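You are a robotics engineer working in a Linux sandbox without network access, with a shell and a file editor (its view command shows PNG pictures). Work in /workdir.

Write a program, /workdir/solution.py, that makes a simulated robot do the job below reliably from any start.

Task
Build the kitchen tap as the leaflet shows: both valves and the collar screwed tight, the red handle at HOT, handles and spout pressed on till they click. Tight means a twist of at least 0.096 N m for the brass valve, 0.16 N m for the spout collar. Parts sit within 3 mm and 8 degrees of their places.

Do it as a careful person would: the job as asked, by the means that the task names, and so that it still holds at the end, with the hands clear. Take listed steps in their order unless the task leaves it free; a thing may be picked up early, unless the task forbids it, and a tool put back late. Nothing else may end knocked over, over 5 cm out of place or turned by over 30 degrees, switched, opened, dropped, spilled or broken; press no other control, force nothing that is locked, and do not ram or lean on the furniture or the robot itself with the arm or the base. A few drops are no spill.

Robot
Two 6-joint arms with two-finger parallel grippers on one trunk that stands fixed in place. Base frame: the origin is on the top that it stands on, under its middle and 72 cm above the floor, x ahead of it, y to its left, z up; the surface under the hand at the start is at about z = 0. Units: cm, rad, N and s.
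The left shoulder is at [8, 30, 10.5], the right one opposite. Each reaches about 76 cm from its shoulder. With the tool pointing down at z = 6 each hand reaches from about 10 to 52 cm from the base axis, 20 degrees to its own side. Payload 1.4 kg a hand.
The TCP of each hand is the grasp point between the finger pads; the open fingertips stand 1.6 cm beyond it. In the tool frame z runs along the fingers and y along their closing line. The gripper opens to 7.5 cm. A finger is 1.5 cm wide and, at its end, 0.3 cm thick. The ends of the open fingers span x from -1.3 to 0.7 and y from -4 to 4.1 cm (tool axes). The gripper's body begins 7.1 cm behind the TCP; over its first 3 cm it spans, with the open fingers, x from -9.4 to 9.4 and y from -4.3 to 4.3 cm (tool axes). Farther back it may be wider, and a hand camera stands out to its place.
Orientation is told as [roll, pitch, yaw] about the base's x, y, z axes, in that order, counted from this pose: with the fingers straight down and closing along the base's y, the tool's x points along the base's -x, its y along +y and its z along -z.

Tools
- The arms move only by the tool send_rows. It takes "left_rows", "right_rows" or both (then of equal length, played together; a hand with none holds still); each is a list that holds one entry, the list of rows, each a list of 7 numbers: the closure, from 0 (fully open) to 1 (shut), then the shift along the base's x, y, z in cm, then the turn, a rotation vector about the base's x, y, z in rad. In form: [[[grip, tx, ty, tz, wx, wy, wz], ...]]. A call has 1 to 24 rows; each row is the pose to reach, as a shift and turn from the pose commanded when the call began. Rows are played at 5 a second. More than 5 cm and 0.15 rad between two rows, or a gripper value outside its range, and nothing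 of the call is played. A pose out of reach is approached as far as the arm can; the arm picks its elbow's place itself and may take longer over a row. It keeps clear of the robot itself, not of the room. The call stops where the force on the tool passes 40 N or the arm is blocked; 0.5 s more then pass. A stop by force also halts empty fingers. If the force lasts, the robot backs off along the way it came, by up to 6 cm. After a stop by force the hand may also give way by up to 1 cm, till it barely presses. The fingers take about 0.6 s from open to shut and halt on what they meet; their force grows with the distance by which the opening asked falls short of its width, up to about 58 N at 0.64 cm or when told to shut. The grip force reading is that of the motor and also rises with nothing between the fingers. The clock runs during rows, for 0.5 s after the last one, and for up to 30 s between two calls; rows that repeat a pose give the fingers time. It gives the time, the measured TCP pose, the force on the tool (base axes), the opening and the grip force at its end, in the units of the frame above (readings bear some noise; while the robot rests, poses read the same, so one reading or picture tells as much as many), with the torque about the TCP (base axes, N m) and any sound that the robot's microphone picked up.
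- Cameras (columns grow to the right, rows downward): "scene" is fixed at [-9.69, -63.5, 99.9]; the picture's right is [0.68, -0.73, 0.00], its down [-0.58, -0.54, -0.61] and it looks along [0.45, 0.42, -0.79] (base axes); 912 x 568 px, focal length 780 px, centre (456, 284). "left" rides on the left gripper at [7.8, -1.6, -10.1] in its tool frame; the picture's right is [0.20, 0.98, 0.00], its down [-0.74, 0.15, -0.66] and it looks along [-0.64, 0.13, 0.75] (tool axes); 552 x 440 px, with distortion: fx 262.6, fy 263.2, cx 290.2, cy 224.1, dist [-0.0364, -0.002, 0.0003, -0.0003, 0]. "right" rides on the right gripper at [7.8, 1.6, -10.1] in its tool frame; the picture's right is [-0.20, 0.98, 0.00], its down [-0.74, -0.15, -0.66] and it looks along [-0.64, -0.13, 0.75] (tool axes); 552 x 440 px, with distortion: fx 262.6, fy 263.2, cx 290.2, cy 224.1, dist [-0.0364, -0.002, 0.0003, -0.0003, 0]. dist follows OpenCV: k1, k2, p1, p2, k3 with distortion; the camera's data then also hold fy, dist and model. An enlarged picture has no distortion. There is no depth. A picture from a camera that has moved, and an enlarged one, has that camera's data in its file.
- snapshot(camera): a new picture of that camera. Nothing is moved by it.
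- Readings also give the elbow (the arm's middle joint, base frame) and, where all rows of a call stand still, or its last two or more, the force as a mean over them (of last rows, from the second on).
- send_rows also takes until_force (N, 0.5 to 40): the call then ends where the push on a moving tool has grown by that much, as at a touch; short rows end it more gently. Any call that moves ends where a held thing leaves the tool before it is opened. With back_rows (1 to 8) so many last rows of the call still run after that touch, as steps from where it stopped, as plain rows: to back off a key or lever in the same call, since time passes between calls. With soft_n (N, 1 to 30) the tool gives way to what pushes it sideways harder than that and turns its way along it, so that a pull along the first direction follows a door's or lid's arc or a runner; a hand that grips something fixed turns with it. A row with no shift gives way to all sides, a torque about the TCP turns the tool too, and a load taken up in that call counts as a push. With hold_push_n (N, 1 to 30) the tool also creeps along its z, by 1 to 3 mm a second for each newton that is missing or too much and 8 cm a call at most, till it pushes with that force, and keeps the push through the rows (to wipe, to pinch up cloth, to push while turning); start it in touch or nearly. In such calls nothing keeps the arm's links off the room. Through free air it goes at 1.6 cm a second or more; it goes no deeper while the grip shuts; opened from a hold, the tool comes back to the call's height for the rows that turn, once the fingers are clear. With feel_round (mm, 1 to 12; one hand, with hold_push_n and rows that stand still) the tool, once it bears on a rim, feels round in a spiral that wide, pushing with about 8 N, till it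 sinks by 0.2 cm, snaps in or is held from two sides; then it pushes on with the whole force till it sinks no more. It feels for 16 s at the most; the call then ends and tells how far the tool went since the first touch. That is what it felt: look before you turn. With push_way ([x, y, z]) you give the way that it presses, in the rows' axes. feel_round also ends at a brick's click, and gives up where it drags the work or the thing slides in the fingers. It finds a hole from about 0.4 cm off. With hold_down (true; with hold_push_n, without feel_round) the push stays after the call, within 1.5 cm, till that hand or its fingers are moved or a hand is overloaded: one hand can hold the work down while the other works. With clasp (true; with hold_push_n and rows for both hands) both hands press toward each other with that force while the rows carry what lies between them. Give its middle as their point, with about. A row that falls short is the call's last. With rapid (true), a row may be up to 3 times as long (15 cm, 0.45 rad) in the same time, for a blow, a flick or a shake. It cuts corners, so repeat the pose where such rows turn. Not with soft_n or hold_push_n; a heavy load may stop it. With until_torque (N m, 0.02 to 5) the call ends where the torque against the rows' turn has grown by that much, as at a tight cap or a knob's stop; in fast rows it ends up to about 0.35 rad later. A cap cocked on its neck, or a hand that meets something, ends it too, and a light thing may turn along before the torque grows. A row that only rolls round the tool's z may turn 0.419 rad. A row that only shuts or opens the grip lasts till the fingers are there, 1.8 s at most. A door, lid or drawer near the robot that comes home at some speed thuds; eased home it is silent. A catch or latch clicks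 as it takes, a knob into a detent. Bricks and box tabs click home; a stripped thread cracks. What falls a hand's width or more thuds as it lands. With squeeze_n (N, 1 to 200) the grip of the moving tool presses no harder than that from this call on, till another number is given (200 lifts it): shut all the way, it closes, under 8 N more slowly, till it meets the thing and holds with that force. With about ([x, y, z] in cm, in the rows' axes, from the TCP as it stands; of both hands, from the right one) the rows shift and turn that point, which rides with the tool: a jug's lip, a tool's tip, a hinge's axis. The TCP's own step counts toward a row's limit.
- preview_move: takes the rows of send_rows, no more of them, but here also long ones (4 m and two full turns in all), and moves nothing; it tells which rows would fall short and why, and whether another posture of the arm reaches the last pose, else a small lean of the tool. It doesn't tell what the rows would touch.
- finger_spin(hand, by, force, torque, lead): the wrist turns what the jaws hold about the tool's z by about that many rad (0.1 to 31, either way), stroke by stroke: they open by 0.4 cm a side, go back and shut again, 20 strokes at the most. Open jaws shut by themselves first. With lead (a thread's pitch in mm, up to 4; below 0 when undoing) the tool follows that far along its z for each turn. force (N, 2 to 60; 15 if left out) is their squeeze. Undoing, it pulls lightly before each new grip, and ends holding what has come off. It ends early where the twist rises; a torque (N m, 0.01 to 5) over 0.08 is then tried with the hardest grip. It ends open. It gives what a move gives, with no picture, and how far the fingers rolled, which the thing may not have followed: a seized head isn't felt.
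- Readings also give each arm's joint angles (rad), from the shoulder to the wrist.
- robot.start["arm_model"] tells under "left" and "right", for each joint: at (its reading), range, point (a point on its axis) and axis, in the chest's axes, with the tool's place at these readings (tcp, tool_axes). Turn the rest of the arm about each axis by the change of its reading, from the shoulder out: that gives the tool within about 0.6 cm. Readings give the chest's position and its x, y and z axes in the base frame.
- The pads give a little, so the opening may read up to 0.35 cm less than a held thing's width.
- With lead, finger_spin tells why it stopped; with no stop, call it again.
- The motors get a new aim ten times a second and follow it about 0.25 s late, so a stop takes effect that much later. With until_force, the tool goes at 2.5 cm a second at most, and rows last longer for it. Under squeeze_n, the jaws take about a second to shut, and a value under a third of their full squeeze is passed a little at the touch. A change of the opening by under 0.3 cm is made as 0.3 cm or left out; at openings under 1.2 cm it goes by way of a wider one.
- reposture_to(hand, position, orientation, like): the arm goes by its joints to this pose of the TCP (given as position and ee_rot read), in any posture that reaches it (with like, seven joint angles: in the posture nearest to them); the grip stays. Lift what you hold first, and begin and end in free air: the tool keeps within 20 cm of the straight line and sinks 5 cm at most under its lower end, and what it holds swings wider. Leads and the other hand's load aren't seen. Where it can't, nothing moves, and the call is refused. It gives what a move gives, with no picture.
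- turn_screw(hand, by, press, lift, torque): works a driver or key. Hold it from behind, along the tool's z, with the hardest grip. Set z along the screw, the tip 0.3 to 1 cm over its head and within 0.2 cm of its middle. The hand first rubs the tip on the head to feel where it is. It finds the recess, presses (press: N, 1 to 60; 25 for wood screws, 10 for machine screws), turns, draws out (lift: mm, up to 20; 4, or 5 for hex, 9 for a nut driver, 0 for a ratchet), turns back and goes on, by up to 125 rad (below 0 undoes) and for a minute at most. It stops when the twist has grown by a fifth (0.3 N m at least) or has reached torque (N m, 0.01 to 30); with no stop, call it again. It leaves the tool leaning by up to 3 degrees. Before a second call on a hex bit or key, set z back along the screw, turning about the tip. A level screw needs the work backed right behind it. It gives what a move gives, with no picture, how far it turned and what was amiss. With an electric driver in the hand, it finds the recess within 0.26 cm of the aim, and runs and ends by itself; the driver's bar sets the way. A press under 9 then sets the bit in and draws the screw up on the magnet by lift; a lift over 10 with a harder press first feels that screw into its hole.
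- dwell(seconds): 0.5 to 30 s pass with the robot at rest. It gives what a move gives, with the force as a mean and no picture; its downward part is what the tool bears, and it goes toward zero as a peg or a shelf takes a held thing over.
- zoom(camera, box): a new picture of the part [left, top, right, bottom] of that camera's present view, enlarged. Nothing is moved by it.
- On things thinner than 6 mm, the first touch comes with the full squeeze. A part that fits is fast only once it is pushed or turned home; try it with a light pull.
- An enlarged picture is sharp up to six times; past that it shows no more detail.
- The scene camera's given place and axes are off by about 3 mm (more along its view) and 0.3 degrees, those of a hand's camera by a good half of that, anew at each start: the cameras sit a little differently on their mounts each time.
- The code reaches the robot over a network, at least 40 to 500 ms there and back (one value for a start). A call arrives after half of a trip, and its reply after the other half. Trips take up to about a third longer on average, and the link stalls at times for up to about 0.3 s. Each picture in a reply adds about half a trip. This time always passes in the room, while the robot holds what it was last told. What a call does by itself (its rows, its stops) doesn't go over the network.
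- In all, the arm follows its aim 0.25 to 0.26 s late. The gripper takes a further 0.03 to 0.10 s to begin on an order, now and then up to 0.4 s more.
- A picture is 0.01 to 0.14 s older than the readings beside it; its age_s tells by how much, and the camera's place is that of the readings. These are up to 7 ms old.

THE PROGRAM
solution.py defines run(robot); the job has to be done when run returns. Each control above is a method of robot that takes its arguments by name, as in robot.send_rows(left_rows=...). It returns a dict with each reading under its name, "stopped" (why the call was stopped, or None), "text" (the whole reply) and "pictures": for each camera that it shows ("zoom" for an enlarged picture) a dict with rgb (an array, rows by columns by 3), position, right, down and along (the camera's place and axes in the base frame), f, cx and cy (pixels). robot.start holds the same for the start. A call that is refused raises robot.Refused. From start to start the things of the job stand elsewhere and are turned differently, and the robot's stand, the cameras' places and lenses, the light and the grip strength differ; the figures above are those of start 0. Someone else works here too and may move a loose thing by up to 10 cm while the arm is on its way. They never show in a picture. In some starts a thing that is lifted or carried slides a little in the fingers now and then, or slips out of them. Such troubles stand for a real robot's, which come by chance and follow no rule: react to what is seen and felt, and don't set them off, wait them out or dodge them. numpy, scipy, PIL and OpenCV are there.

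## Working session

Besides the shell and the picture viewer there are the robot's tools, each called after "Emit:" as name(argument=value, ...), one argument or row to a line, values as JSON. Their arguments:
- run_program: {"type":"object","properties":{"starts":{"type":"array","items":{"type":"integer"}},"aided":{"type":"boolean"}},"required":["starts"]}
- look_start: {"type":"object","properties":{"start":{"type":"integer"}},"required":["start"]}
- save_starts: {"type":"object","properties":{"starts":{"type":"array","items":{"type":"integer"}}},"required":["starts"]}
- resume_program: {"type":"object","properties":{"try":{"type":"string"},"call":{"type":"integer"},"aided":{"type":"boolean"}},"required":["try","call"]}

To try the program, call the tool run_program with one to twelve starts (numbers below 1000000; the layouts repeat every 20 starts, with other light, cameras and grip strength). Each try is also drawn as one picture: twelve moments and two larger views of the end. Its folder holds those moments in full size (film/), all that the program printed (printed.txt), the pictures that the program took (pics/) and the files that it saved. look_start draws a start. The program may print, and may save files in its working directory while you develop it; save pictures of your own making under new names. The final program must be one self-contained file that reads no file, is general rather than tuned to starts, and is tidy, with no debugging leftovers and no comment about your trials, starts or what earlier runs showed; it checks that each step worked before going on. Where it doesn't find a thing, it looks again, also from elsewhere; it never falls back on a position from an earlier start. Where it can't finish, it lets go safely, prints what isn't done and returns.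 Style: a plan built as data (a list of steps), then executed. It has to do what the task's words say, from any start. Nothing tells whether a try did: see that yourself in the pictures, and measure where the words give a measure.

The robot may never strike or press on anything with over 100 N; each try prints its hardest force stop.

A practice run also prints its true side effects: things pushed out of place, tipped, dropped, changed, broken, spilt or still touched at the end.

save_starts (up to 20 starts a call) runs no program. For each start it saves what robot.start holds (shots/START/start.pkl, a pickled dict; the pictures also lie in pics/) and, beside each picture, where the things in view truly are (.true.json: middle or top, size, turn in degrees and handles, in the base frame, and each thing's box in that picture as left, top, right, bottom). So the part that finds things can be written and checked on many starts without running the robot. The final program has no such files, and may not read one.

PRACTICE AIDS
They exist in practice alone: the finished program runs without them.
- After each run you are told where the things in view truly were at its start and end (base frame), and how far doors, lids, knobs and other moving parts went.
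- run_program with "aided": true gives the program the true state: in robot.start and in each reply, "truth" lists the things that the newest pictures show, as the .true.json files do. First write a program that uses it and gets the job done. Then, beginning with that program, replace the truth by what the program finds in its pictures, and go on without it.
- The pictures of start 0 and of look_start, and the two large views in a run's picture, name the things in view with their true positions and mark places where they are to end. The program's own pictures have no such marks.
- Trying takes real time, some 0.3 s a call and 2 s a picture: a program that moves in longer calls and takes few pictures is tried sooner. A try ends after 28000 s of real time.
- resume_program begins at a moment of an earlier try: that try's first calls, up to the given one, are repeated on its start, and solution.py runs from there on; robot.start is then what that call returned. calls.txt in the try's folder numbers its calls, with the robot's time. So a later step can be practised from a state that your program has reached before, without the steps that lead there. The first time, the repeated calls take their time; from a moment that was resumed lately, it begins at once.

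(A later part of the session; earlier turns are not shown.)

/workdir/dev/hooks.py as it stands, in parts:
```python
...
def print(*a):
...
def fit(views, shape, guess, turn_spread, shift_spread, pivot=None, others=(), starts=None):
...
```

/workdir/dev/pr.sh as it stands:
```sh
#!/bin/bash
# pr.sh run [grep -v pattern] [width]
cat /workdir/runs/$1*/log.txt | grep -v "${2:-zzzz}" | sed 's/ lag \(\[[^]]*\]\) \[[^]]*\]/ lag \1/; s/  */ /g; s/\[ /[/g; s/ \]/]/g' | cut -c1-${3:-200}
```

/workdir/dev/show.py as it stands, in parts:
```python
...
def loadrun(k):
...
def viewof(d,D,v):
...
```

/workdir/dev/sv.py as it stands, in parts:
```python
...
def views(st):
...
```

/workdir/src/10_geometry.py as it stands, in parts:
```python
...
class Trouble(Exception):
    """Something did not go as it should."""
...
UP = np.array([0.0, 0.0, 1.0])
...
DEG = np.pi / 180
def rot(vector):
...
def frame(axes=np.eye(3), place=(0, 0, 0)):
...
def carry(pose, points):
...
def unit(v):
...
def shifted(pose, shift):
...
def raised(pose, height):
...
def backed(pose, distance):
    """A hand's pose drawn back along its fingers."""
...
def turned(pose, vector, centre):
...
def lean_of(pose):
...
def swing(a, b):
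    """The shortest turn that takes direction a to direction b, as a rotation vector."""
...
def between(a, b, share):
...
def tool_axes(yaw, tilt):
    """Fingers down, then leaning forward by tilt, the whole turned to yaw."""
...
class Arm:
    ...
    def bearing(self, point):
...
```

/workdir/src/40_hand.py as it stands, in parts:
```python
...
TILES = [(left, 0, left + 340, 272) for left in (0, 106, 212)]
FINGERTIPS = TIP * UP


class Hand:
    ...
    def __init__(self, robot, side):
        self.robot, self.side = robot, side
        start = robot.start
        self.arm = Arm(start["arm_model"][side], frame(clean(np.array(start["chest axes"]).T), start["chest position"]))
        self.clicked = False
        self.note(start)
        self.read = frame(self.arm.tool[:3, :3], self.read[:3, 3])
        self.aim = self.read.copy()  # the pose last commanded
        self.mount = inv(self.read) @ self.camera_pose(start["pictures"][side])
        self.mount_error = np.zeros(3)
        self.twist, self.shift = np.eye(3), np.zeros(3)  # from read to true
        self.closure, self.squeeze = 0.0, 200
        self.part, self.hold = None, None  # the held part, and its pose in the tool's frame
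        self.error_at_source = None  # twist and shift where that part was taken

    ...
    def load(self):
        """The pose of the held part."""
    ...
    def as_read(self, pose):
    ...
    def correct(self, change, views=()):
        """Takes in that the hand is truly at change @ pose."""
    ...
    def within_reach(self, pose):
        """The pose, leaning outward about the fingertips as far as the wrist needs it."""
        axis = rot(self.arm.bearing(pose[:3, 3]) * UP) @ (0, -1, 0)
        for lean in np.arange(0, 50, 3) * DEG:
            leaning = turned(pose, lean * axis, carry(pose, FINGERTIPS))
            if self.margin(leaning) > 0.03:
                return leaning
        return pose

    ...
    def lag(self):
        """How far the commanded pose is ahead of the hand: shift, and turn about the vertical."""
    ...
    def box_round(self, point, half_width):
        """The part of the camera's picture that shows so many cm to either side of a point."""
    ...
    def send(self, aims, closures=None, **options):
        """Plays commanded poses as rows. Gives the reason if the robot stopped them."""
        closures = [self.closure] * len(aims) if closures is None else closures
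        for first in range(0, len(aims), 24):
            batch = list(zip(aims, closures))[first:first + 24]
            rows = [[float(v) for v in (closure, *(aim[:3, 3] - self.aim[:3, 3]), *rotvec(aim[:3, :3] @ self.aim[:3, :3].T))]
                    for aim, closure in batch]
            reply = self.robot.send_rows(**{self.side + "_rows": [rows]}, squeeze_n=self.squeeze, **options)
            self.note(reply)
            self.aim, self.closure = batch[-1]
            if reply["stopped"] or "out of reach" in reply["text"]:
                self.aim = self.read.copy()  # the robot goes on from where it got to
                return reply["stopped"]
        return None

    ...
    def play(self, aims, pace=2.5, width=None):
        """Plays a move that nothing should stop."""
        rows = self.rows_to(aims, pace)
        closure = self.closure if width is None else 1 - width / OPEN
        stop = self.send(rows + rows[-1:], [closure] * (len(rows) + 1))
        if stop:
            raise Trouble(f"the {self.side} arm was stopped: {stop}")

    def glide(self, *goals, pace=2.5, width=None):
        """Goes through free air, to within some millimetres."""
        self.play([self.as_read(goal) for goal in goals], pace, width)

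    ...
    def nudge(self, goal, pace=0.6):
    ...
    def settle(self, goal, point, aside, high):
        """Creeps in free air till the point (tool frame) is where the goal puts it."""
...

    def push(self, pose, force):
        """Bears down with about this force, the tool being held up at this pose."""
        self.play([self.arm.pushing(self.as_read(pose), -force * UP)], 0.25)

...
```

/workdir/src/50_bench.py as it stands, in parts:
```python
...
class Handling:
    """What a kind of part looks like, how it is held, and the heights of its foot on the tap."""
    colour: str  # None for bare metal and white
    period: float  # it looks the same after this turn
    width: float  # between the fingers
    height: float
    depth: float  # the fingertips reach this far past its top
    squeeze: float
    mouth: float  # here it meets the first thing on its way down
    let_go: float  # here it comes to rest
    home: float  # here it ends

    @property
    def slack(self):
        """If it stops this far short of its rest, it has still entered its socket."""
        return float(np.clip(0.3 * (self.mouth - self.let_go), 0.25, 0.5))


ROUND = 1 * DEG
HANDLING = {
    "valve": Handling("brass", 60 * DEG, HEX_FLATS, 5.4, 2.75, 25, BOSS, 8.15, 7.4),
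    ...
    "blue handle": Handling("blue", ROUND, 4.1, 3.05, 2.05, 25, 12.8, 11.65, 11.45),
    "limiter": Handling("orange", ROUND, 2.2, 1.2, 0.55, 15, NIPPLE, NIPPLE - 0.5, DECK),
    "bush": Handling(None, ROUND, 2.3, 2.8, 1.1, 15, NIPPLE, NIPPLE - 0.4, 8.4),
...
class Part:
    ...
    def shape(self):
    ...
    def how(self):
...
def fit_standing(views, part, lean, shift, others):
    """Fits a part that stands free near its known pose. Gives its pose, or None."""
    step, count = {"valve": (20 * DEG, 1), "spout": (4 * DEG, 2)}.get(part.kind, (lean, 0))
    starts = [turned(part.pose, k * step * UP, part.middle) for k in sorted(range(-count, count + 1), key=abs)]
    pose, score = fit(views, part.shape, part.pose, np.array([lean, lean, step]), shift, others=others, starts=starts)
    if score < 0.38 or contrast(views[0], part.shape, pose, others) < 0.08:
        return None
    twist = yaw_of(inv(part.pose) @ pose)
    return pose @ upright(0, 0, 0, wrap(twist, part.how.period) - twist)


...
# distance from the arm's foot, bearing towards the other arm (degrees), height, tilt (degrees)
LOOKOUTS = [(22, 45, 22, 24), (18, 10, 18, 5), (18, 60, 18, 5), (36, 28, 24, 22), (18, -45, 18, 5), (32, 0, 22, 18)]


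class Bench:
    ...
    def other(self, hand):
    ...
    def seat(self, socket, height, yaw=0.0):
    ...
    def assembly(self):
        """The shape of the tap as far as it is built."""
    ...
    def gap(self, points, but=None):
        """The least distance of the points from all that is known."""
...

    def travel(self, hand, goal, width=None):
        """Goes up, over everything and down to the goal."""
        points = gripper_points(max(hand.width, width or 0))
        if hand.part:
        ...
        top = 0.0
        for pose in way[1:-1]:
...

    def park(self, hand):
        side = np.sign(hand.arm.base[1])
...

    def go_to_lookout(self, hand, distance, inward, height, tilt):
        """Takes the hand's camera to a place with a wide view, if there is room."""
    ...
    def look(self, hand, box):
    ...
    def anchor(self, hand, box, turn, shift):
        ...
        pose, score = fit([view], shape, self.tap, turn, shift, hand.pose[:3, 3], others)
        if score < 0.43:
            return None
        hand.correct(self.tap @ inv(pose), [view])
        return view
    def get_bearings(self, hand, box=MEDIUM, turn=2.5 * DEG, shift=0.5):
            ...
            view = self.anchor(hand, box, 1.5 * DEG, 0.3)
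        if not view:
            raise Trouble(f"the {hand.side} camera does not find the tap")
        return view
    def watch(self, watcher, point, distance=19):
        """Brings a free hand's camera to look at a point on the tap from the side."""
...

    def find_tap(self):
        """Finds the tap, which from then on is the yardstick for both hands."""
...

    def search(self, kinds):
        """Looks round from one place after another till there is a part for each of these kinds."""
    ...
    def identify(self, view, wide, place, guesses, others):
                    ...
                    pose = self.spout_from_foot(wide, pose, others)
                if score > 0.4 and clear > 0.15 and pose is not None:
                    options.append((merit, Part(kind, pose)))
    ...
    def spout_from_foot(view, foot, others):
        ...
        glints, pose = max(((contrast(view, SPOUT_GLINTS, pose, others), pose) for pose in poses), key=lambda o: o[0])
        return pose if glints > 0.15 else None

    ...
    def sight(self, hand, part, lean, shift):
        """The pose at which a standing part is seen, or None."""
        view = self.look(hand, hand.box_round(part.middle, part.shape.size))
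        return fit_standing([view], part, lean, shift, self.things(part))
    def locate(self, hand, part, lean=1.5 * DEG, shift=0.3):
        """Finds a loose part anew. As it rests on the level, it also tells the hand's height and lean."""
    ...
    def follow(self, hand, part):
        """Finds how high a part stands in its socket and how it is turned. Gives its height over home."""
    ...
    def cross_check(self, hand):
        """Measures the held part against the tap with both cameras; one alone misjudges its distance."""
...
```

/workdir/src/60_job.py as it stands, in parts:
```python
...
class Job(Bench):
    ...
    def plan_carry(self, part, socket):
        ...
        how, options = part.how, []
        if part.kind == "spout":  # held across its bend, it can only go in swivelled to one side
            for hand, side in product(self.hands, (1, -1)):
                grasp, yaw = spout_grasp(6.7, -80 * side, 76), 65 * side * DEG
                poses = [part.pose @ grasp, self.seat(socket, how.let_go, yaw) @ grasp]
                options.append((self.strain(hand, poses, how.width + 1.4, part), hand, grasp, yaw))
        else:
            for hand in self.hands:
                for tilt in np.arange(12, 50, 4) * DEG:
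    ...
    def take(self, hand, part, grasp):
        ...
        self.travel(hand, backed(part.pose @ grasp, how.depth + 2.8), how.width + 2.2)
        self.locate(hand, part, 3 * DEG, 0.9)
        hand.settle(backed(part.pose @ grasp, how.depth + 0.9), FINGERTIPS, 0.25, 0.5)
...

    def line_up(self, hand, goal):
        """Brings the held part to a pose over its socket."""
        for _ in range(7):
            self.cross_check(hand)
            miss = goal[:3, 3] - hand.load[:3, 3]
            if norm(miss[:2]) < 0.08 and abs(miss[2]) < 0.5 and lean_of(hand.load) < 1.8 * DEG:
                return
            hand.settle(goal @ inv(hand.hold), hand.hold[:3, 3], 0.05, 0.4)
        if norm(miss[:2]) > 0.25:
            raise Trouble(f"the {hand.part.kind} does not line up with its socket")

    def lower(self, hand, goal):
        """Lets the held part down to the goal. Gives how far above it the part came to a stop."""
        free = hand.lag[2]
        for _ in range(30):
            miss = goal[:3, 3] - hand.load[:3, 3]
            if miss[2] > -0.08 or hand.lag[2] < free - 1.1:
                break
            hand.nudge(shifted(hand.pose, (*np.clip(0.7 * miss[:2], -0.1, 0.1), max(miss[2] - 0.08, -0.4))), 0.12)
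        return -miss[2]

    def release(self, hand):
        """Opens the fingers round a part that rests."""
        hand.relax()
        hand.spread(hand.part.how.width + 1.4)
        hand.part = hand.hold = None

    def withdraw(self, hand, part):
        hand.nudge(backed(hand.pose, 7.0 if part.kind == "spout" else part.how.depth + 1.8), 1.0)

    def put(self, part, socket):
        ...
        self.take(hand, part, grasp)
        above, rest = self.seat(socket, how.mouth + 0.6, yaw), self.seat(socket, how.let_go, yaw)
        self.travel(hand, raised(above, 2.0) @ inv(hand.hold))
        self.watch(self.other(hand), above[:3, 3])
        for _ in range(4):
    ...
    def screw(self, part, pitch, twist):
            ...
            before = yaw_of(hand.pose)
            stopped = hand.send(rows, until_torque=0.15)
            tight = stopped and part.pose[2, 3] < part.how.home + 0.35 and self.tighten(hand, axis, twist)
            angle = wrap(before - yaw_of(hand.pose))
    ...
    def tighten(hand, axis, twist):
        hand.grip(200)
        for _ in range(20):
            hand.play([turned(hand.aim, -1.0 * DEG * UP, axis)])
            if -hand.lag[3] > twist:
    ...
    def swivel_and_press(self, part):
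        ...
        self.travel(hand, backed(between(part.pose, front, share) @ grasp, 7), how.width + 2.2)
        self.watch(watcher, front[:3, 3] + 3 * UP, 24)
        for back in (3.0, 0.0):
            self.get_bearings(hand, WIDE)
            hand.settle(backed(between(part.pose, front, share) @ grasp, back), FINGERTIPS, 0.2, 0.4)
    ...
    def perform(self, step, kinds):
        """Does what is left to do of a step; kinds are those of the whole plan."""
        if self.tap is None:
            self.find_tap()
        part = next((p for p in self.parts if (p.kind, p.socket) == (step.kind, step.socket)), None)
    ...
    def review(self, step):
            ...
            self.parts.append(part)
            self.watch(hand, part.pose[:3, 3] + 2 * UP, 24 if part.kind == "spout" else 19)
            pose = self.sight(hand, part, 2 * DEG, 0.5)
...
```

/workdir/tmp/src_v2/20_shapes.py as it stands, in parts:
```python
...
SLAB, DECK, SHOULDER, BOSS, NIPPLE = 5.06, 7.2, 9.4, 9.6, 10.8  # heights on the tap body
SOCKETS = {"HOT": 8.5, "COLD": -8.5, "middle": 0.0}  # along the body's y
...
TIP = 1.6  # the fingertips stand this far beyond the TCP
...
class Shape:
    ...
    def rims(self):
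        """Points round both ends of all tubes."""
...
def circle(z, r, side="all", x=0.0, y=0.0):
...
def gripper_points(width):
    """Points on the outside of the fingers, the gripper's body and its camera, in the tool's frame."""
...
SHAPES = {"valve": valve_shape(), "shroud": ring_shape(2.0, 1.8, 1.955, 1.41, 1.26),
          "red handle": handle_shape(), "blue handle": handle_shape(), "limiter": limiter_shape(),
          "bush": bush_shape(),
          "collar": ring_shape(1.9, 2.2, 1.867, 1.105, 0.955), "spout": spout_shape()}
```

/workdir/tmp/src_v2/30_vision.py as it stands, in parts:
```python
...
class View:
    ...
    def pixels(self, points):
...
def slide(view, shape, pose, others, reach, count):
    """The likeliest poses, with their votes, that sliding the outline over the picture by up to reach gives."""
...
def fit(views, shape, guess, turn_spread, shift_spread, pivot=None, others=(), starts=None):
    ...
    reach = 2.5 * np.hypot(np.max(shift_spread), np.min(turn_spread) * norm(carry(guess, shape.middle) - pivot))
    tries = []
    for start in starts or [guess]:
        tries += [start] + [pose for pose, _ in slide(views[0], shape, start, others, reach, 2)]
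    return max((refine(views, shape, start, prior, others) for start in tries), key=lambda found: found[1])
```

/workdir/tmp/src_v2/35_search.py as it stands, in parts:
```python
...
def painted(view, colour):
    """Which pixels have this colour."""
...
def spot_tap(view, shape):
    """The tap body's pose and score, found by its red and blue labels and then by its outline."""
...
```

View /workdir/tmp/a.png

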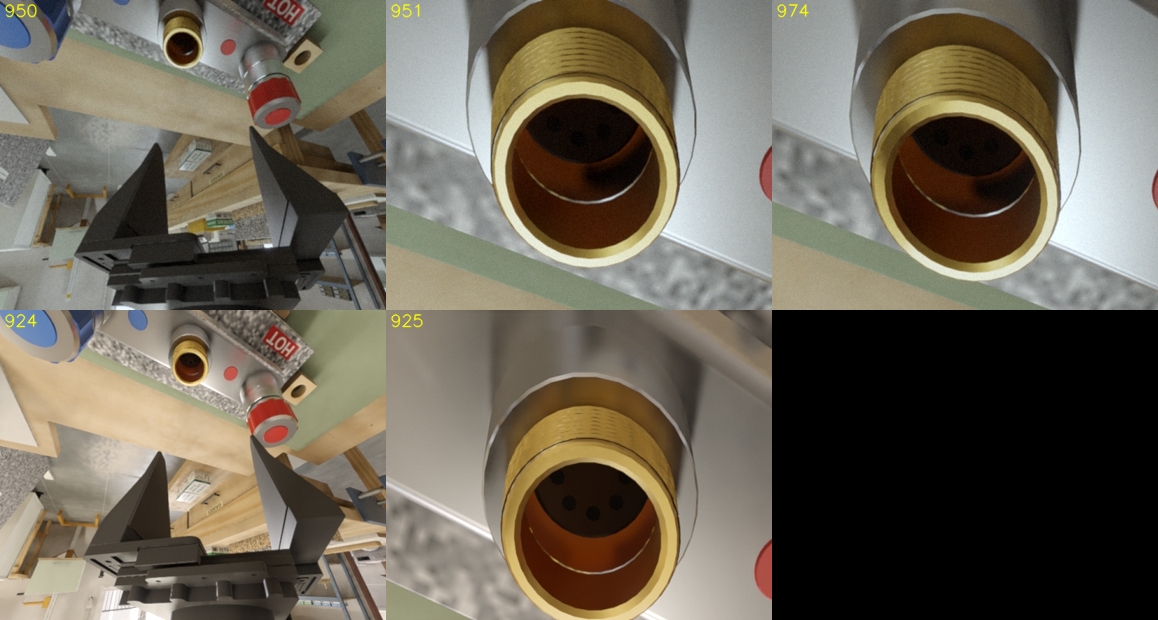

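```bash
cd /workdir && cat > tmp/t40.py <<'P'
import sys; sys.path.insert(0,'dev')
from show import *
d,D=loadrun(sys.argv[1]); a,b=int(sys.argv[2]),int(sys.argv[3])
last={}
for c,n,kw,r in D['log']:
    if n!='send_rows':
        if a<=c<=b: print(c,'zoom',kw['camera'][0])
        continue
    s='left' if 'left_rows' in kw else 'right'
    p=np.array(r[s+'_position']);q=np.array(r[s+'_joint angles'])
    row=np.array(kw[s+'_rows'][0][-1])
    if a<=c<=b and s in last: print(c,s[0],len(kw[s+'_rows'][0]),'cmd',row[1:4],row[4:]/DEG,'moved',p-last[s][0],'dq',((q-last[s][1])/DEG)[[0,1,3,4,5,6]].round(1))
    last[s]=p,q
P
python3 tmp/t40.py 023_start4 655 705 | sed 's/  */ /g; s/\[ /[/g; s/ \]/]/g'
```

```text
655 l 5 cmd [-0.09 0.15 0.33] [0. -0. -0.] moved [-0.03 0.09 0.28] dq [-0.1 -0.3 0. 0.1 0. 0.]
656 l 2 cmd [-0.07 0.07 0.] [0. -0. -0.] moved [-0.06 -0.06 0.07] dq [0.2 -0.1 0. 0. 0. 0.]
657 zoom l
658 zoom r
659 l 4 cmd [0.07 0.28 0.] [-0. -0. -0.] moved [-0.11 0.29 0.11] dq [-0.2 -0.8 1.1 -0.2 -0.1 0.]
660 l 3 cmd [0.16 -0.14 0.] [0. -0. -0.] moved [0.01 0.01 -0.01] dq [0. 0. 0. 0. 0. -0.1]
661 l 3 cmd [0.15 -0.15 0.] [0. -0. -0.] moved [0.14 -0.11 0.78] dq [-0.1 -0.1 -1.4 0.4 -0.1 0.]
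662 l 6 cmd [-0.02 0. -0.53] [-0. -0. 0.] moved [-0.03 0.02 -0.83] dq [0. 0.1 1.6 -0.9 0. 0.]
663 l 2 cmd [0.03 -0.04 0.] [0. -0. -0.] moved [0. 0.01 0.01] dq [0. 0. 0. 0. 0. 0.]
664 l 2 cmd [0.03 -0.05 0.] [0. -0. -0.] moved [-0.03 -0.02 -0.02] dq [0.1 0. 0. 0. 0. 0.]
665 l 2 cmd [0.06 -0.03 0.] [0. -0. -0.] moved [0.03 0.02 0.01] dq [-0.1 0. 0. 0. 0. 0.]
666 zoom l
667 zoom r
668 l 3 cmd [0.1 0.14 0.] [-0. 0. -0.] moved [0.11 0.05 0.02] dq [-0.1 0. 0. 0. -0.1 -0.2]
669 l 2 cmd [0.01 -0.05 0.] [-0. 0. 0.] moved [0. 0. 0.01] dq [0. 0. 0. -0.1 0. 0.]
670 l 2 cmd [0.01 -0.05 0.] [-0. -0. 0.] moved [0.06 -0.08 0.21] dq [0. 0. -0.4 0.1 0. 0.]
671 l 2 cmd [-0.06 0.04 0.] [-0. -0. 0.] moved [-0.02 -0.04 0.03] dq [0. 0. -0.1 0. 0. 0.1]
672 l 3 cmd [-0.04 0.08 -0.16] [-0. 0. -0.] moved [0. -0.02 -0.22] dq [0. 0. 0.5 -0.4 0. 0.]
673 l 2 cmd [-0.04 0.1 0.] [-0. 0. -0.] moved [-0.01 0.08 -0.46] dq [0. 0. 0.9 -0.3 0. -0.1]
674 l 4 cmd [-0.01 -0. 0.36] [0. 0. 0.] moved [0. 0.05 0.03] dq [0. 0. -0.1 0.1 0. 0.]
675 zoom l
676 zoom r
677 l 4 cmd [0.01 0.08 0.33] [-0. 0. -0.] moved [0.03 0.11 0.64] dq [-0.1 0. -1.3 1. -0.1 0.]
678 l 2 cmd [-0.02 -0.11 0.] [-0. -0. -0.] moved [-0.04 -0.03 0.01] dq [0. 0. 0. 0. 0. 0.]
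679 l 2 cmd [0.02 -0.08 0.] [-0. -0. 0.] moved [0.06 -0.03 0.34] dq [0. 0. -0.7 0.3 0. 0.]
680 l 5 cmd [-0.05 -0.03 -0.39] [-0. -0. -0.] moved [-0.07 -0.1 -0.32] dq [0.1 0. 0.6 -0.4 0. 0.]
681 l 2 cmd [0.03 0.06 0.] [0. -0. 0.] moved [-0.01 0. 0.] dq [0. 0. 0. 0. 0. 0.]
682 l 2 cmd [0.04 0.06 0.] [0. 0. 0.] moved [0.02 0.08 -0.33] dq [-0.1 0. 0.6 -0.3 0. 0.]
683 zoom l
684 zoom r
685 l 5 cmd [-0.02 0.01 -0.4] [-0. 0. 0.] moved [-0.04 0.05 -0.71] dq [0. -0.2 1.9 -1.3 0. 0.]
686 l 5 cmd [0.01 -0.1 -0.4] [0. 0. 0.] moved [0.05 -0.06 -0.04] dq [0. -0.3 0.9 -0.8 0. 0.]
687 l 5 cmd [-0.03 -0.06 -0.4] [0. -0. 0.] moved [-0.04 -0.03 -0.01] dq [0.1 -0.4 0.8 -0.7 0. 0.]
688 l 5 cmd [-0.01 -0.03 -0.4] [-0. 0. -0.] moved [0.04 0.03 -0.02] dq [0. -0.3 0.5 -0.4 0. 0.]
689 l 5 cmd [-0.04 -0.05 -0.4] [-0. 0. -0.] moved [-0.14 -0.05 -0.04] dq [0.1 -1.1 2.1 -1.6 0.1 0.]
690 l 2 cmd [-0.22 0.16 0.55] [0.03 0.37 0.66] moved [-0.03 0.05 -0.01] dq [0. 0. 0.1 0. 0.1 0.5]
691 l 6 cmd [0. 0. 1.36] [-0. 0. -0.] moved [-0.04 0.12 1.47] dq [-0.1 0.9 -4.9 4. 0. -0.1]
692 zoom l
693 zoom r
694 l 6 cmd [0.03 -0.15 -0.46] [1.17 0.29 -0.64] moved [-0.08 -0.22 -0.54] dq [0.3 2.1 -2.8 2.1 0. -0.2]
695 l 3 cmd [0.11 -0.07 0.] [0. -0. 0.] moved [0.09 -0.04 -0.02] dq [-0.1 0.2 -0.3 -0.1 0. -0.1]
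696 zoom l
697 zoom r
698 l 2 cmd [0.03 0.1 0.] [-0. 0. 0.] moved [0. -0.02 0.02] dq [0.1 0. -0.1 0.1 0. 0.]
699 zoom l
700 zoom r
701 l 2 cmd [0.04 0.11 0.] [-0. 0. 0.] moved [-0.02 0.14 -0.33] dq [-0.1 0. 0.5 0. 0. 0.]
702 l 4 cmd [0.08 -0.16 0.23] [-0. 0. -0.] moved [0.11 -0.11 0.61] dq [0. 0.3 -1.6 0.8 0. 0.]
703 l 3 cmd [-0.05 -0.03 -0.23] [-0. 0. -0.] moved [0.01 -0.05 -0.09] dq [0. 0.1 0. -0.1 0. -0.1]
704 l 3 cmd [-0.06 0.02 -0.16] [0. -0. 0.] moved [-0.03 0.02 -0.47] dq [0. 0.1 0.8 -0.4 0. 0.]
705 zoom l
```

```bash
cd /workdir && dev/pr.sh 023_start4 "fit#" 190 | sed -n '/step 9/,$p' | cut -c1-190 | awk 'NR<60' | grep -v locate; grep -h "send_rows:" runs/023_start*/log.txt | sed 's/^ *\[[0-9]*\]//; s/[0-9.]\+/N/g' | cut -c1-150 | sort | uniq -c
```

```text
#### step 9 spout at middle
plan spout middle right tilt 17 pick 2 place -15
[1227] hold1 foot [22.15 -21.8 3.41] spout est [33.28 -27.65 3.62] lean 89.9 yaw 6.9 true ([33.4, -27.6, 3.4], -105.0, 90) | r tcp [29.01 -21.6 4.06] yaw 1.7 lag [0.32 0.46 0.08] F [1.4 -2.6
[1229] hold1 foot [22.09 -21.46 5.45] spout est [33.14 -27.48 5.42] lean 90.7 yaw -39.2 true ([33.4, -27.3, 5.2], -169.0, 91) | r tcp [28.96 -21.3 5.97] yaw 1.4 lag [0.36 0.17 1.17] F [0.1 -
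 [1232] send_rows: None ['left hand out of reach, approached as far as the arm can: row 18 (row 18: the arm would meet the other arm; short by 1.8 cm and 0.105 rad)']
 [1233] send_rows: None ['left hand out of reach, approached as far as the arm can: row 1 (row 1: the arm would meet the other arm; short by 1.2 cm and 0.07 rad)']
[1236] hold2 foot [35.8 -3.76 12.76] spout est [33.66 -9.05 23.84] lean 3.2 yaw 64.0 true ([33.6, -9.1, 23.8], -27.0, 3) | r tcp [35.48 -3.38 19.64] yaw -15.5 lag [0.41 -0.34 0.97] F [-0.3 -
[1245] hold2 foot [36.42 -4.08 12.03] spout est [33.79 -9.81 22.77] lean 0.8 yaw 64.6 true ([33.7, -9.9, 22.8], -26.0, 1) | r tcp [35.76 -3.96 18.89] yaw -15.1 lag [0.47 -0.16 1.61] F [-0.1 
[1249] hold2 foot [36.45 -3.98 12.13] spout est [33.83 -9.76 22.85] lean 0.7 yaw 64.8 true ([33.7, -9.8, 22.8], -27.0, 1) | r tcp [35.82 -3.91 18.99] yaw -15.1 lag [0.33 -0.14 1.51] F [0.2 -
[1252] hold2 foot [36.43 -3.97 12.16] spout est [33.8 -9.75 22.87] lean 0.5 yaw 64.2 true ([33.7, -9.8, 22.9], -27.0, 1) | r tcp [35.78 -3.9 19.01] yaw -15.1 lag [0.23 -0.22 1.48] F [0.1 0. 
[1256] hold2 foot [36.41 -3.94 12.17] spout est [33.79 -9.71 22.89] lean 0.5 yaw 64.5 true ([33.7, -9.8, 22.9], -27.0, 1) | r tcp [35.79 -3.87 19.02] yaw -15.1 lag [0.22 -0.33 1.47] F [0. -0
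[1261] hold2 foot [36.37 -3.98 12.07] spout est [33.74 -9.73 22.8] lean 0.6 yaw 64.5 true ([33.7, -9.8, 22.8], -27.0, 1) | r tcp [35.74 -3.9 18.92] yaw -15.1 lag [0.27 -0.45 1.55] F [-1.1 1.
[1266] hold2 foot [36.37 -4.02 12.06] spout est [33.74 -9.72 22.82] lean 0.7 yaw 64.6 true ([33.7, -9.8, 22.8], -27.0, 1) | r tcp [35.76 -3.91 18.91] yaw -15.1 lag [0.34 -0.51 1.57] F [-0.3 
[1276] lowered short -0.11 [0.02 -0.01] | r tcp [35.68 -4.06 15.99] yaw -15.3 lag [0.49 -0.27 0.63] F [-0.6 1.8 -0.4] w 1.9
[1279] follow 0.38 spout est [33.45 -9.63 19.73] lean 0.0 yaw 60.8 true ([33.5, -10.1, 19.5], -28.0, 3) | r tcp [35.19 -3.96 15.67] yaw -15.7 lag [0.22 0.06 0.31] F [0.8 -1.1 -0.8] w 3.41
== mark 9p at call 1280
 [1281] send_rows: None ['right hand out of reach, approached as far as the arm can: row 3 (row 3: joint 4 at its end (1 is at the shoulder); short by 1.8 cm and 0.0 rad)']
[1301] hold2 foot [36.33 -3.94 8.72] spout est [33.89 -9.91 19.38] lean 1.0 yaw 64.7 true ([34.8, -10.4, 19.4], -14.0, 2) | l tcp [35.64 -4.15 17.22] yaw 6.2 lag [-0.31 0.15 0.28] F [0.1 -0.
[1304] hold2 foot [36.25 -3.95 8.79] spout est [30.45 -4.14 19.76] lean 2.2 yaw 0.5 true ([30.6, -5.5, 19.7], -77.0, 2) | l tcp [36.17 -3.42 17.29] yaw -58.8 lag [-0.15 -0.5 1.18] F [-2.6 1.
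[1305] push 2.5 | l tcp [36.11 -3.34 17.09] yaw -59.7 lag [-0.32 0.15 -0.88] F [-1.7 2.2 2.1] w 1.89
[1307] hold2 foot [36.3 -4.06 8.76] spout est [30.34 -4.91 19.61] lean 1.1 yaw 7.2 true ([30.4, -5.5, 19.6], -77.0, 1) | l tcp [36.05 -3.43 17.25] yaw -59.6 lag [-0.26 0.22 -0.95] F [-1.7 2.
[1308] push 2.5 | l tcp [36.2 -3.2 17.07] yaw -73.3 lag [-0.21 0.09 -0.69] F [-2.4 3.3 1.4] w 1.89
[1310] hold2 foot [36.36 -4.11 8.75] spout est [30.22 -4.09 19.52] lean 0.8 yaw -1.0 true ([30.3, -4.0, 19.6], -91.0, 1) | l tcp [36.23 -3.42 17.24] yaw -73.2 lag [-0.2 0.18 -0.77] F [-2.4 3
[1311] push 2.5 | l tcp [36.34 -3.2 17.13] yaw -77.7 lag [-0.22 0.1 -0.68] F [-2.9 2.7 0.7] w 1.89
[1313] hold2 foot [36.33 -4.14 8.75] spout est [30.22 -3.56 19.53] lean 0.7 yaw -5.8 true ([30.3, -3.5, 19.6], -95.0, 1) | l tcp [36.26 -3.38 17.24] yaw -77.7 lag [-0.15 0.22 -0.76] F [-2.9 
[1314] push 2.5 | l tcp [36.29 -3.3 17.2] yaw -74.0 lag [-0.27 0.25 -0.81] F [0.8 0.4 1.8] w 1.89
[1316] hold2 foot [36.35 -4.11 8.74] spout est [30.29 -3.9 19.57] lean 0.7 yaw -1.6 true ([30.3, -3.8, 19.6], -92.0, 1) | l tcp [36.3 -3.33 17.23] yaw -74.0 lag [-0.21 0.36 -0.89] F [0.8 0.4
[1317] push 7.5 | l tcp [36.24 -3.38 17.] yaw -72.9 lag [-0.61 0.67 -3.3] F [-2. 1.7 4.5] w 1.89
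[1319] hold2 foot [36.37 -4.13 8.74] spout est [30.25 -4.14 19.53] lean 0.5 yaw 0.0 true ([30.3, -4.1, 19.6], -90.0, 1) | l tcp [36.26 -3.39 17.22] yaw -72.7 lag [-0.55 0.78 -3.42] F [-2. 1.
[1320] push 12.5 | l tcp [36.21 -3.31 16.96] yaw -72.8 lag [-1.11 1.11 -5.86] F [-3.5 4.1 8.9] w 1.89
[1322] hold2 foot [36.4 -4.13 8.75] spout est [30.17 -4.32 19.47] lean 0.3 yaw 0.9 true ([30.2, -4.1, 19.5], -90.0, 0) | l tcp [36.24 -3.44 17.2] yaw -72.9 lag [-1.08 1.2 -5.95] F [-3.5 4.1 
[1323] push 12.5 | l tcp [36.29 -3.39 17.08] yaw -74.4 lag [-1.12 1.09 -5.88] F [-3.4 4.8 7.9] w 1.89
[1325] hold2 foot [36.41 -4.11 8.75] spout est [30.16 -4.24 19.46] lean 1.0 yaw -0.8 true ([30.2, -4.1, 19.5], -91.0, 1) | l tcp [36.22 -3.49 17.18] yaw -74.4 lag [-1.08 1.18 -5.98] F [-3.4 
[1326] push 12.5 | l tcp [36.2 -3.37 17.07] yaw -74.0 lag [-1.12 1.06 -5.9] F [-1.9 3.1 8.9] w 1.89
[1328] hold2 foot [36.42 -4.2 8.78] spout est [30.13 -4.33 19.47] lean 0.6 yaw 0.4 true ([30.2, -4.1, 19.5], -91.0, 1) | l tcp [36.2 -3.5 17.17] yaw -74.1 lag [-1.07 1.15 -5.99] F [-1.9 3.1 
[1329] push 17.5 | l tcp [36.24 -3.41 16.9] yaw -74.9 lag [-1.82 1.57 -8.12] F [-3.2 2.7 11.4] w 1.89
[1331] hold2 foot [36.42 -4.19 8.76] spout est [30.09 -4.32 19.42] lean 1.2 yaw -0.9 true ([30.1, -4.1, 19.5], -91.0, 1) | l tcp [36.16 -3.57 17.12] yaw -74.9 lag [-1.78 1.68 -8.23] F [-3.2 
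 [1332] send_rows: None ['heard: snap']
[1332] push 17.5 | l tcp [36.14 -3.37 16.87] yaw -74.4 lag [-1.86 1.49 -8.14] F [-0.2 3.7 10.6] w 1.89
[1337] follow 0.08 spout est [30.15 -4.03 19.43] lean 0.0 yaw -0.6 true ([30.2, -4.0, 19.4], -91.0, 0) | l tcp [34.64 2.78 17.34] yaw -74.3 lag [-0.48 0.56 -0.39] F [1.2 -0.9 -0.8] w 3.38
== mark end at call 1337
LEFT []
      5  send_rows: None ['heard: snap']
      3  send_rows: None ['left hand out of reach, approached as far as the arm can: row N (row N: joint N at its end (N is at the shoulder); short by N cm an
      2  send_rows: None ['left hand out of reach, approached as far as the arm can: row N (row N: the arm would meet the other arm; short by N cm and N rad)'
      2  send_rows: None ['right hand out of reach, approached as far as the arm can: row N (row N: joint N at its end (N is at the shoulder); short by N cm a
      1  send_rows: stopped in row N (left hand): the held thing left the tool; the commanded pose is now the measured one ['stopped in row N (left hand): the
      2  send_rows: stopped in row N (left hand): the torque grew by the amount asked; the commanded pose is now the measured one ['stopped in row N (left han
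      3  send_rows: stopped in row N (right hand): the torque grew by the amount asked; the commanded pose is now the measured one ['stopped in row N (right h
```

```bash
cd /workdir && python3 - <<'P'
import pickle
D=pickle.load(open('/workdir/runs/023_start4/dbg.pkl','rb'))
for c,n,kw,r in D['log']:
    if 1275<=c<=1301:
        t=r.get('truth',[]); t=t.get('things',[]) if isinstance(t,dict) else t
        t=[(x['centre'],x.get('yaw'),x.get('tilt')) for x in t if 'swan' in x['name']]
        s='left' if 'left_rows' in kw or kw.get('camera')=='left' else 'right'
        print(c,n[:4],s[0],r.get(s+'_position'),r.get(s+'_grip_width'),t)
P
```

```text
1275 send r [35.67, -3.7, 16.64] 1.9 [([33.6, -10.0, 19.9], -27.0, 2)]
1276 send r [35.7, -3.76, 16.35] 1.9 [([33.6, -10.0, 19.6], -27.0, 2)]
1277 send r [35.53, -3.65, 16.3] 1.9 [([33.5, -10.1, 19.5], -28.0, 3)]
1278 send r [35.44, -3.84, 16.17] 3.41 [([33.5, -10.1, 19.5], -28.0, 3)]
1279 zoom r None None [([33.5, -10.1, 19.5], -28.0, 3)]
1280 send r [28.86, -2.08, 17.46] 3.41 [([33.5, -10.0, 19.3], -27.0, 2)]
1281 send r [28.82, -2.11, 23.54] 3.41 [([33.5, -10.0, 19.3], -27.0, 2)]
1282 send r [26.49, -37.0, 20.7] 7.47 [([34.7, -10.5, 19.3], -16.0, 2)]
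1283 send r [26.44, -38.52, 20.59] 7.47 [([34.7, -10.5, 19.3], -16.0, 2)]
1284 send l [29.29, -5.1, 23.56] 7.5 [([34.7, -10.5, 19.3], -16.0, 2)]
1285 send l [29.49, -5.25, 19.8] 4.3 [([34.7, -10.5, 19.3], -16.0, 2)]
1286 send r [25.07, -24.89, 24.49] 7.47 [([34.7, -10.5, 19.3], -16.0, 2)]
1287 send r [25.07, -24.89, 24.49] 7.47 [([34.7, -10.5, 19.3], -16.0, 2)]
1288 zoom r None None [([34.7, -10.5, 19.3], -16.0, 2)]
1289 zoom l None None [([34.7, -10.5, 19.3], -16.0, 2)]
1290 send l [32.49, -4.55, 18.19] 4.3 [([34.7, -10.5, 19.3], -16.0, 2)]
1291 zoom l None None [([34.7, -10.5, 19.3], -16.0, 2)]
1292 send l [35.49, -4.51, 17.78] 4.3 [([34.7, -10.5, 19.3], -16.0, 2)]
1293 send l [35.49, -4.62, 17.43] 4.3 [([34.7, -10.5, 19.3], -16.0, 2)]
1294 zoom l None None [([34.7, -10.5, 19.3], -16.0, 2)]
1295 send l [35.4, -4.47, 17.07] 4.3 [([34.7, -10.5, 19.3], -16.0, 2)]
1296 send l [35.26, -4.36, 17.44] 4.3 [([34.7, -10.5, 19.3], -16.0, 2)]
1297 send l [35.21, -4.3, 17.33] 4.3 [([34.7, -10.5, 19.3], -16.0, 2)]
1298 send l [35.23, -4.47, 17.81] 4.3 [([34.7, -10.5, 19.3], -16.0, 2)]
1299 send l [35.21, -4.56, 17.83] 1.89 [([34.8, -10.4, 19.4], -14.0, 2)]
1300 zoom l None None [([34.8, -10.4, 19.4], -14.0, 2)]
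1301 zoom r None None [([34.8, -10.4, 19.4], -14.0, 2)]
```

```bash
cd /workdir && cat > tmp/t41.py <<'P'
import sys; sys.path.insert(0,'dev')
from show import *
for r in ['022_start1','022_start10','022_start12','022_start4','022_start6','022_start9','023_start1','023_start4']:
    d,D=loadrun(r); out=[]
    for f in D['fits']:
        if f['shape']=='limiter' and f['starts'] is not None and np.ndim(f['turn']) and f['turn'][2]>0.3 and f['score']>0.35:
            v=viewof(d,D,f['views'][0]); area=np.zeros(v.rgb.shape[:2],np.uint8)
            cv2.fillConvexPoly(area, cv2.convexHull(np.round(v.pixels(carry(f['pose'], SHAPES['limiter'].rims()))).astype(np.int32)), 1)
            hsv=cv2.cvtColor(v.image/255,cv2.COLOR_RGB2HSV)[area>0]
            out.append(f"{f['pose'][:2,3].round(0)} s{f['score']:.2f} c{f['contrast']:.2f} share {painted(v,'orange')[area>0].mean():.2f} hsv {np.median(hsv,0)}")
    print(r,*out,sep='\n   ')
P
python3 tmp/t41.py
```

```text
022_start1
   [ 25. -13.] s0.64 c0.36 share 0.91 hsv [28.6   0.71  0.58]
022_start10
   [ 25. -13.] s0.76 c0.35 share 0.92 hsv [26.41  0.71  0.53]
022_start12
   [ 25. -13.] s0.64 c0.36 share 0.91 hsv [28.6   0.71  0.58]
022_start4
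   [ 25. -13.] s0.78 c0.35 share 0.83 hsv [28.37  0.66  0.57]
022_start6
   [ 25. -13.] s0.79 c0.35 share 0.83 hsv [25.61  0.67  0.62]
022_start9
   [ 25. -12.] s0.79 c0.36 share 0.91 hsv [25.81  0.71  0.57]
023_start1
   [44. 13.] s0.45 c0.14 share 0.05 hsv [41.16  0.79  0.48]
   [ 26. -14.] s0.76 c0.41 share 0.26 hsv [28.82  0.48  0.73]
   [46. 12.] s0.42 c0.12 share 0.06 hsv [41.57  0.78  0.52]
   [ 26. -14.] s0.81 c0.42 share 0.26 hsv [28.58  0.46  0.77]
   [36. 12.] s0.38 c0.28 share 0.46 hsv [32.4   0.66  0.2 ]
   [43. 12.] s0.39 c0.26 share 0.48 hsv [32.85  0.62  0.3 ]
   [43. 12.] s0.40 c0.25 share 0.49 hsv [32.91  0.63  0.27]
   [ 26. -14.] s0.77 c0.40 share 0.25 hsv [29.09  0.49  0.71]
   [36. 12.] s0.38 c0.27 share 0.41 hsv [31.91  0.69  0.18]
   [43. 12.] s0.41 c0.25 share 0.50 hsv [32.92  0.63  0.26]
   [36. 12.] s0.38 c0.28 share 0.48 hsv [32.26  0.67  0.2 ]
   [43. 13.] s0.39 c0.25 share 0.48 hsv [33.19  0.62  0.28]
   [ 26. -15.] s0.80 c0.41 share 0.26 hsv [28.6   0.48  0.76]
   [36. 12.] s0.37 c0.29 share 0.51 hsv [32.36  0.66  0.21]
   [43. 12.] s0.40 c0.25 share 0.52 hsv [32.72  0.64  0.26]
023_start4
   [45. 12.] s0.37 c0.09 share 0.07 hsv [39.98  0.79  0.52]
   [ 24. -13.] s0.77 c0.42 share 0.27 hsv [28.52  0.59  0.86]
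   [36. 13.] s0.36 c0.28 share 0.46 hsv [32.13  0.66  0.21]
   [43. 13.] s0.39 c0.25 share 0.52 hsv [32.74  0.63  0.29]
   [ 25. -13.] s0.75 c0.40 share 0.29 hsv [28.52  0.6   0.81]
```

```bash
cd /workdir && rm -rf tmp/src_v3 && cp -r src tmp/src_v3 && python3 - <<'P'
import re
def sub(path, old, new, count=1):
    s=open(path).read(); assert s.count(old)>=1, (path, old[:60]); open(path,'w').write(s.replace(old,new,count))
V,H,B,J,PL='src/30_vision.py','src/40_hand.py','src/50_bench.py','src/60_job.py','src/70_plan.py'
sub(V,'''    tries = []
    for start in starts or [guess]:
        tries += [start] + [pose for pose, _ in slide(views[0], shape, start, others, reach, 2)]
''','''    starts = starts or [guess]
    slid = [found for start in starts for found in slide(views[0], shape, start, others, reach, 2)]
    tries = starts[:3] + [pose for pose, _ in sorted(slid, key=lambda found: -found[1])[:6]]
''')
sub(H,'''        """The pose, leaning outward about the fingertips as far as the wrist needs it."""
        axis = rot(self.arm.bearing(pose[:3, 3]) * UP) @ (0, -1, 0)
        for lean in np.arange(0, 50, 3) * DEG:
            leaning = turned(pose, lean * axis, carry(pose, FINGERTIPS))
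''','''        """The pose, leaning outward or inward about the fingertips as far as the wrist needs it."""
        axis = rot(self.arm.bearing(pose[:3, 3]) * UP) @ (0, -1, 0)
        for lean in sorted(range(48, -49, -3), key=abs):
            leaning = turned(pose, lean * DEG * axis, carry(pose, FINGERTIPS))
''')
sub(H,'''        """Plays commanded poses as rows. Gives the reason if the robot stopped them."""''','''        """Plays commanded poses as rows. Gives the reason if they were cut short."""''')
sub(H,'''            if reply["stopped"] or "out of reach" in reply["text"]:
                self.aim = self.read.copy()  # the robot goes on from where it got to
                return reply["stopped"]
''','''            if reply["stopped"] or OUT_OF_REACH in reply["text"]:
                self.aim = self.read.copy()  # the robot goes on from where it got to
                return reply["stopped"] or OUT_OF_REACH
''')
sub(H,'''FINGERTIPS = TIP * UP
''','''FINGERTIPS = TIP * UP
OUT_OF_REACH = "out of reach"
''')
sub(H,'''        """Plays a move that nothing should stop."""''','''        """Plays a move that nothing should stop. Gives whether the arm could reach all of it."""''')
sub(H,'''        if stop:
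            raise Trouble(f"the {self.side} arm was stopped: {stop}")
''','''        if stop not in (None, OUT_OF_REACH):
            raise Trouble(f"the {self.side} arm was stopped: {stop}")
        return stop is None
''')
sub(H,'''        self.play([self.as_read(goal) for goal in goals], pace, width)''','''        return self.play([self.as_read(goal) for goal in goals], pace, width)''')
# travel
s=open(B).read()
a=s.index('    def travel(self'); b=s.index('    def park(self')
s=s[:a]+'''    def route(self, hand, goal, points):
        """The lowest way up, across and down to the goal on which the points (tool frame) stay clear."""
        def room(poses):
            return min(self.gap(carry(pose, points), hand.part) for pose in poses)

        line = [between(hand.pose, goal, share) for share in np.linspace(0, 1, 13)]
        for top in np.arange(min(hand.pose[2, 3], goal[2, 3]), 42):
            across = [raised(pose, max(0, top - pose[2, 3])) for pose in line]
            if room(across[1:-1]) > 2.5 or top > 30:
                across = [hand.within_reach(pose) for pose in across]
                if room(across[1:-1]) > min(2.0, (44 - top) / 4):
                    up = [hand.within_reach(between(hand.pose, across[0], share)) for share in (0.33, 0.67)]
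                    return up + across
        raise Trouble(f"there is no free way for the {hand.side} hand")

    def travel(self, hand, goal, width=None):
        points = gripper_points(max(hand.width, width or 0))
        if hand.part:
            points = np.vstack([points, carry(hand.hold, hand.part.shape.rims())])
        for _ in range(3):
            if hand.glide(*self.route(hand, goal, points), pace=3.0) or norm(hand.pose[:2, 3] - goal[:2, 3]) < 3:
                hand.glide(goal, pace=1.5, width=width)
                return
        raise Trouble(f"the {hand.side} hand does not get to its goal")

'''+s[b:]
a=s.index('    def find_tap(self'); b=s.index('    def search(self')
s=s[:a]+'''    def face_tap(self, hand):
        """Has the hand watch its own end of the tap."""
        ends = [self.seat(socket, BOSS + 3)[:3, 3] for socket in SOCKETS]
        self.watch(hand, min(ends, key=lambda end: norm(end[:2] - hand.arm.base)))

    def hunt_tap(self, hand):
        """Looks for the tap from one place after another."""
        shape = self.assembly()
        for place in [FAR_LOOKOUT] + LOOKOUTS:
            if self.go_to_lookout(hand, *place):
                pose, score = max((spot_tap(self.look(hand, box), shape) for box in TILES), key=lambda found: found[1])
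                if score > 0.48:
                    if self.tap is None:
                        self.tap = turned(pose, swing(pose[:3, 2], UP), hand.pose[:3, 3])
                        self.tap[2, 3] = 0.0
                    hand.correct(self.tap @ inv(pose))
                    return
        raise Trouble(f"the {hand.side} camera finds no tap body")

    def find_tap(self):
        """Finds the tap, the yardstick for both hands, and sets it where their readings agree best."""
        for hand in self.hands:
            if hand.lost:
                self.hunt_tap(hand)
            self.face_tap(hand)
        read, true = (np.array([getattr(hand, name)[:3, 3] for hand in self.hands]) * (1, 1, 0) for name in ("read", "pose"))
        change = turned(frame(place=(read - true).mean(0)), swing(true[0] - true[1], read[0] - read[1]), read.mean(0))
        self.tap = change @ self.tap
        for hand in self.hands:
            hand.correct(change)
        for part in self.parts:
            part.pose = change @ part.pose

'''+s[b:]
open(B,'w').write(s)
sub(B,'''(18, -45, 18, 5), (32, 0, 22, 18)]
''','''(18, -45, 18, 5), (32, 0, 22, 18)]
FAR_LOOKOUT = (22, 45, 22, 36)
''')
sub(H,'''        self.closure, self.squeeze = 0.0, 200
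''','''        self.lost = True  # it has no bearings from the tap
        self.closure, self.squeeze = 0.0, 200
''')
sub(B,'''        if score < 0.43:
            return None
        hand.correct''','''        if score < 0.52:  # it may be farther off than was thought
            middle = carry(self.tap, shape.middle)
            sight = unit(middle - view.eye)
            starts = [shifted(turned(self.tap, roll * DEG * sight, middle), depth * sight)
                      for roll, depth in product((0, -4, 4, -8, 8), (0, -1.2, 1.2))]
            farther, better = fit([view], shape, self.tap, 4 * DEG, 1.0, hand.pose[:3, 3], others, starts)
            if better > score + 0.04:
                pose, score = farther, better
        if score < 0.43:
            return None
        hand.correct''')
sub(B,'''        if not view:
            raise Trouble(f"the {hand.side} camera does not find the tap")''','''        hand.lost = not view
        if hand.lost:
            raise Trouble(f"the {hand.side} camera does not find the tap")''')
sub(B,'''hand.box_round(part.middle, part.shape.size))''','''hand.box_round(part.middle, part.shape.size + 3 * max(0, shift - 0.3)))''')
sub(B,'''"spout": (4 * DEG, 2)}''','''"spout": (4 * DEG, 6)}''')
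sub(B,'''return pose if glints > 0.15 else None''','''return pose if glints > 0.28 else None''')
sub(B,'''if score > 0.4 and clear > 0.15''','''if score > how.likeness and clear > 0.15''')
sub(B,'''    home: float  # here it ends
''','''    home: float  # here it ends
    likeness: float = 0.4  # what fits its outline less than this is something else
''')
sub(B,'''NIPPLE - 0.5, DECK),''','''NIPPLE - 0.5, DECK, 0.52),''')
# job
sub(J,'''self.locate(hand, part, 3 * DEG, 0.9)''','''self.locate(hand, part, 3 * DEG, 1.3)''')
s=open(J).read()
a=s.index('    def line_up(self'); b=s.index('    def release(self')
s=s[:a]+'''    def line_up(self, hand, goal):
        """Brings the held part to a pose over its socket."""
        for attempt in range(7):
            self.cross_check(hand)
            miss = goal[:3, 3] - hand.load[:3, 3]
            if norm(miss[:2]) < 0.08 + 0.02 * attempt and abs(miss[2]) < 0.6 and lean_of(hand.load) < 1.8 * DEG:
                return
            hand.settle(goal @ inv(hand.hold), hand.hold[:3, 3], 0.06, 0.55)
        if norm(miss[:2]) > 0.3:
            raise Trouble(f"the {hand.part.kind} does not line up with its socket")

    def lower(self, hand, goal):
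        """Lets the held part down to the goal. Gives how far above it the part came to a stop."""
        free, radius, felt = hand.lag[2], 0.1, None
        for _ in range(40):
            miss = goal[:3, 3] - hand.load[:3, 3]
            if miss[2] > -0.08:
                break
            if hand.lag[2] > free - 1.1:
                aside = np.clip(0.7 * miss[:2], -0.1, 0.1) * (felt is None)
                hand.nudge(shifted(hand.pose, (*aside, max(miss[2] - 0.08, -0.4))), 0.12)
            elif -miss[2] > hand.part.how.slack and radius < 0.7:
                radius, felt = radius + 0.12, True
                hand.circle(radius)
            else:
                break
        return -miss[2]

'''+s[b:]
open(J,'w').write(s)
sub(J,'''        free, radius, felt = hand.lag[2], 0.1, None''','''        free, radius = hand.lag[2], 0.0''')
sub(J,'''* (felt is None)''','''* (radius == 0)''')
sub(J,'''            elif -miss[2] > hand.part.how.slack and radius < 0.7:
                radius, felt = radius + 0.12, True
''','''            elif -miss[2] > hand.part.how.slack and radius < 0.7:  # it stands on a rim
                radius = max(0.25, radius + 0.12)
''')
sub(H,'''    def push(self, pose, force):''','''    def circle(self, radius):
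        """Rubs once round a level circle."""
        angles = np.arange(13) * np.pi / 6
        self.play([shifted(self.aim, radius * np.array([np.cos(a), np.sin(a), 0])) for a in angles] + [self.aim])

    def push(self, pose, force):''')
sub(J,'''self.seat(socket, how.mouth + 0.6, yaw)''','''self.seat(socket, how.mouth + 0.8, yaw)''')
sub(J,'''        hand.nudge(backed(hand.pose, 7.0 if part.kind == "spout" else part.how.depth + 1.8), 1.0)
''','''        if part.kind == "spout":
            hand.nudge(backed(hand.pose, 4.0), 1.0)
            away = backed(hand.pose, 3.0)
            hand.glide(turned(away, 25 * DEG * away[:3, 1], carry(away, FINGERTIPS)), pace=1.0)
        else:
            hand.nudge(backed(hand.pose, part.how.depth + 1.8), 1.0)
''')
sub(J,'''            stopped = hand.send(rows, until_torque=0.15)
''','''            stopped = "torque" in (hand.send(rows, until_torque=0.15) or "")
''')
sub(J,'''        for _ in range(20):
            hand.play([turned(hand.aim, -1.0 * DEG * UP, axis)])''','''        for _ in range(30):
            hand.play([turned(hand.aim, -1.0 * DEG * UP, axis)])''')
sub(J,'''        self.watch(watcher, front[:3, 3] + 3 * UP, 24)
        for back''','''        self.watch(watcher, front[:3, 3] + 3 * UP, 24)
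        self.follow(watcher, part)
        for back''')
sub(J,'''        self.cross_check(hand)

        def holding_at(yaw):
            return self.seat(part.socket, how.let_go, yaw) @ inv(hand.hold)
''','''        self.cross_check(hand)
        height = hand.load[2, 3]

        def holding_at(yaw):
            return self.seat(part.socket, height, yaw) @ inv(hand.hold)
''')
sub(J,'''        self.watch(self.other(hand), above[:3, 3])''','''        self.watch(self.other(hand), above[:3, 3], part.watch_from)''')
sub(J,'''self.watch(watcher, front[:3, 3] + 3 * UP, 24)''','''self.watch(watcher, front[:3, 3] + 3 * UP, part.watch_from)''')
sub(J,'''24 if part.kind == "spout" else 19)''','''part.watch_from)''')
sub(B,'''    @property
    def middle(self):
        return carry(self.pose, self.shape.middle)
''','''    @property
    def middle(self):
        return carry(self.pose, self.shape.middle)

    @property
    def watch_from(self):
        return 24 if self.kind == "spout" else 19
''')
sub(J,'''        if self.tap is None:
            self.find_tap()''','''        if any(hand.lost for hand in self.hands):
            self.find_tap()''')
P
grep -n "def dev_run" -A22 dev/hooks.py | head -5; python3 - <<'P'
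import sys; sys.path.insert(0,'/workdir/dev')
from show import *
a=frame(tool_axes(0,76*DEG)); b=turned(a,25*DEG*a[:3,1],np.zeros(3)); print(180-lean_of(a)/DEG,180-lean_of(b)/DEG)
P
```

```text
116:def dev_run(robot, last=10, attempts=5):
117-    global ATTEMPTS
118-    ATTEMPTS = attempts; robot = Spy(robot); troubles = (Trouble, robot.Refused)
119-    try:
120-        job = restored(robot)
76.00000000000001 51.0
```

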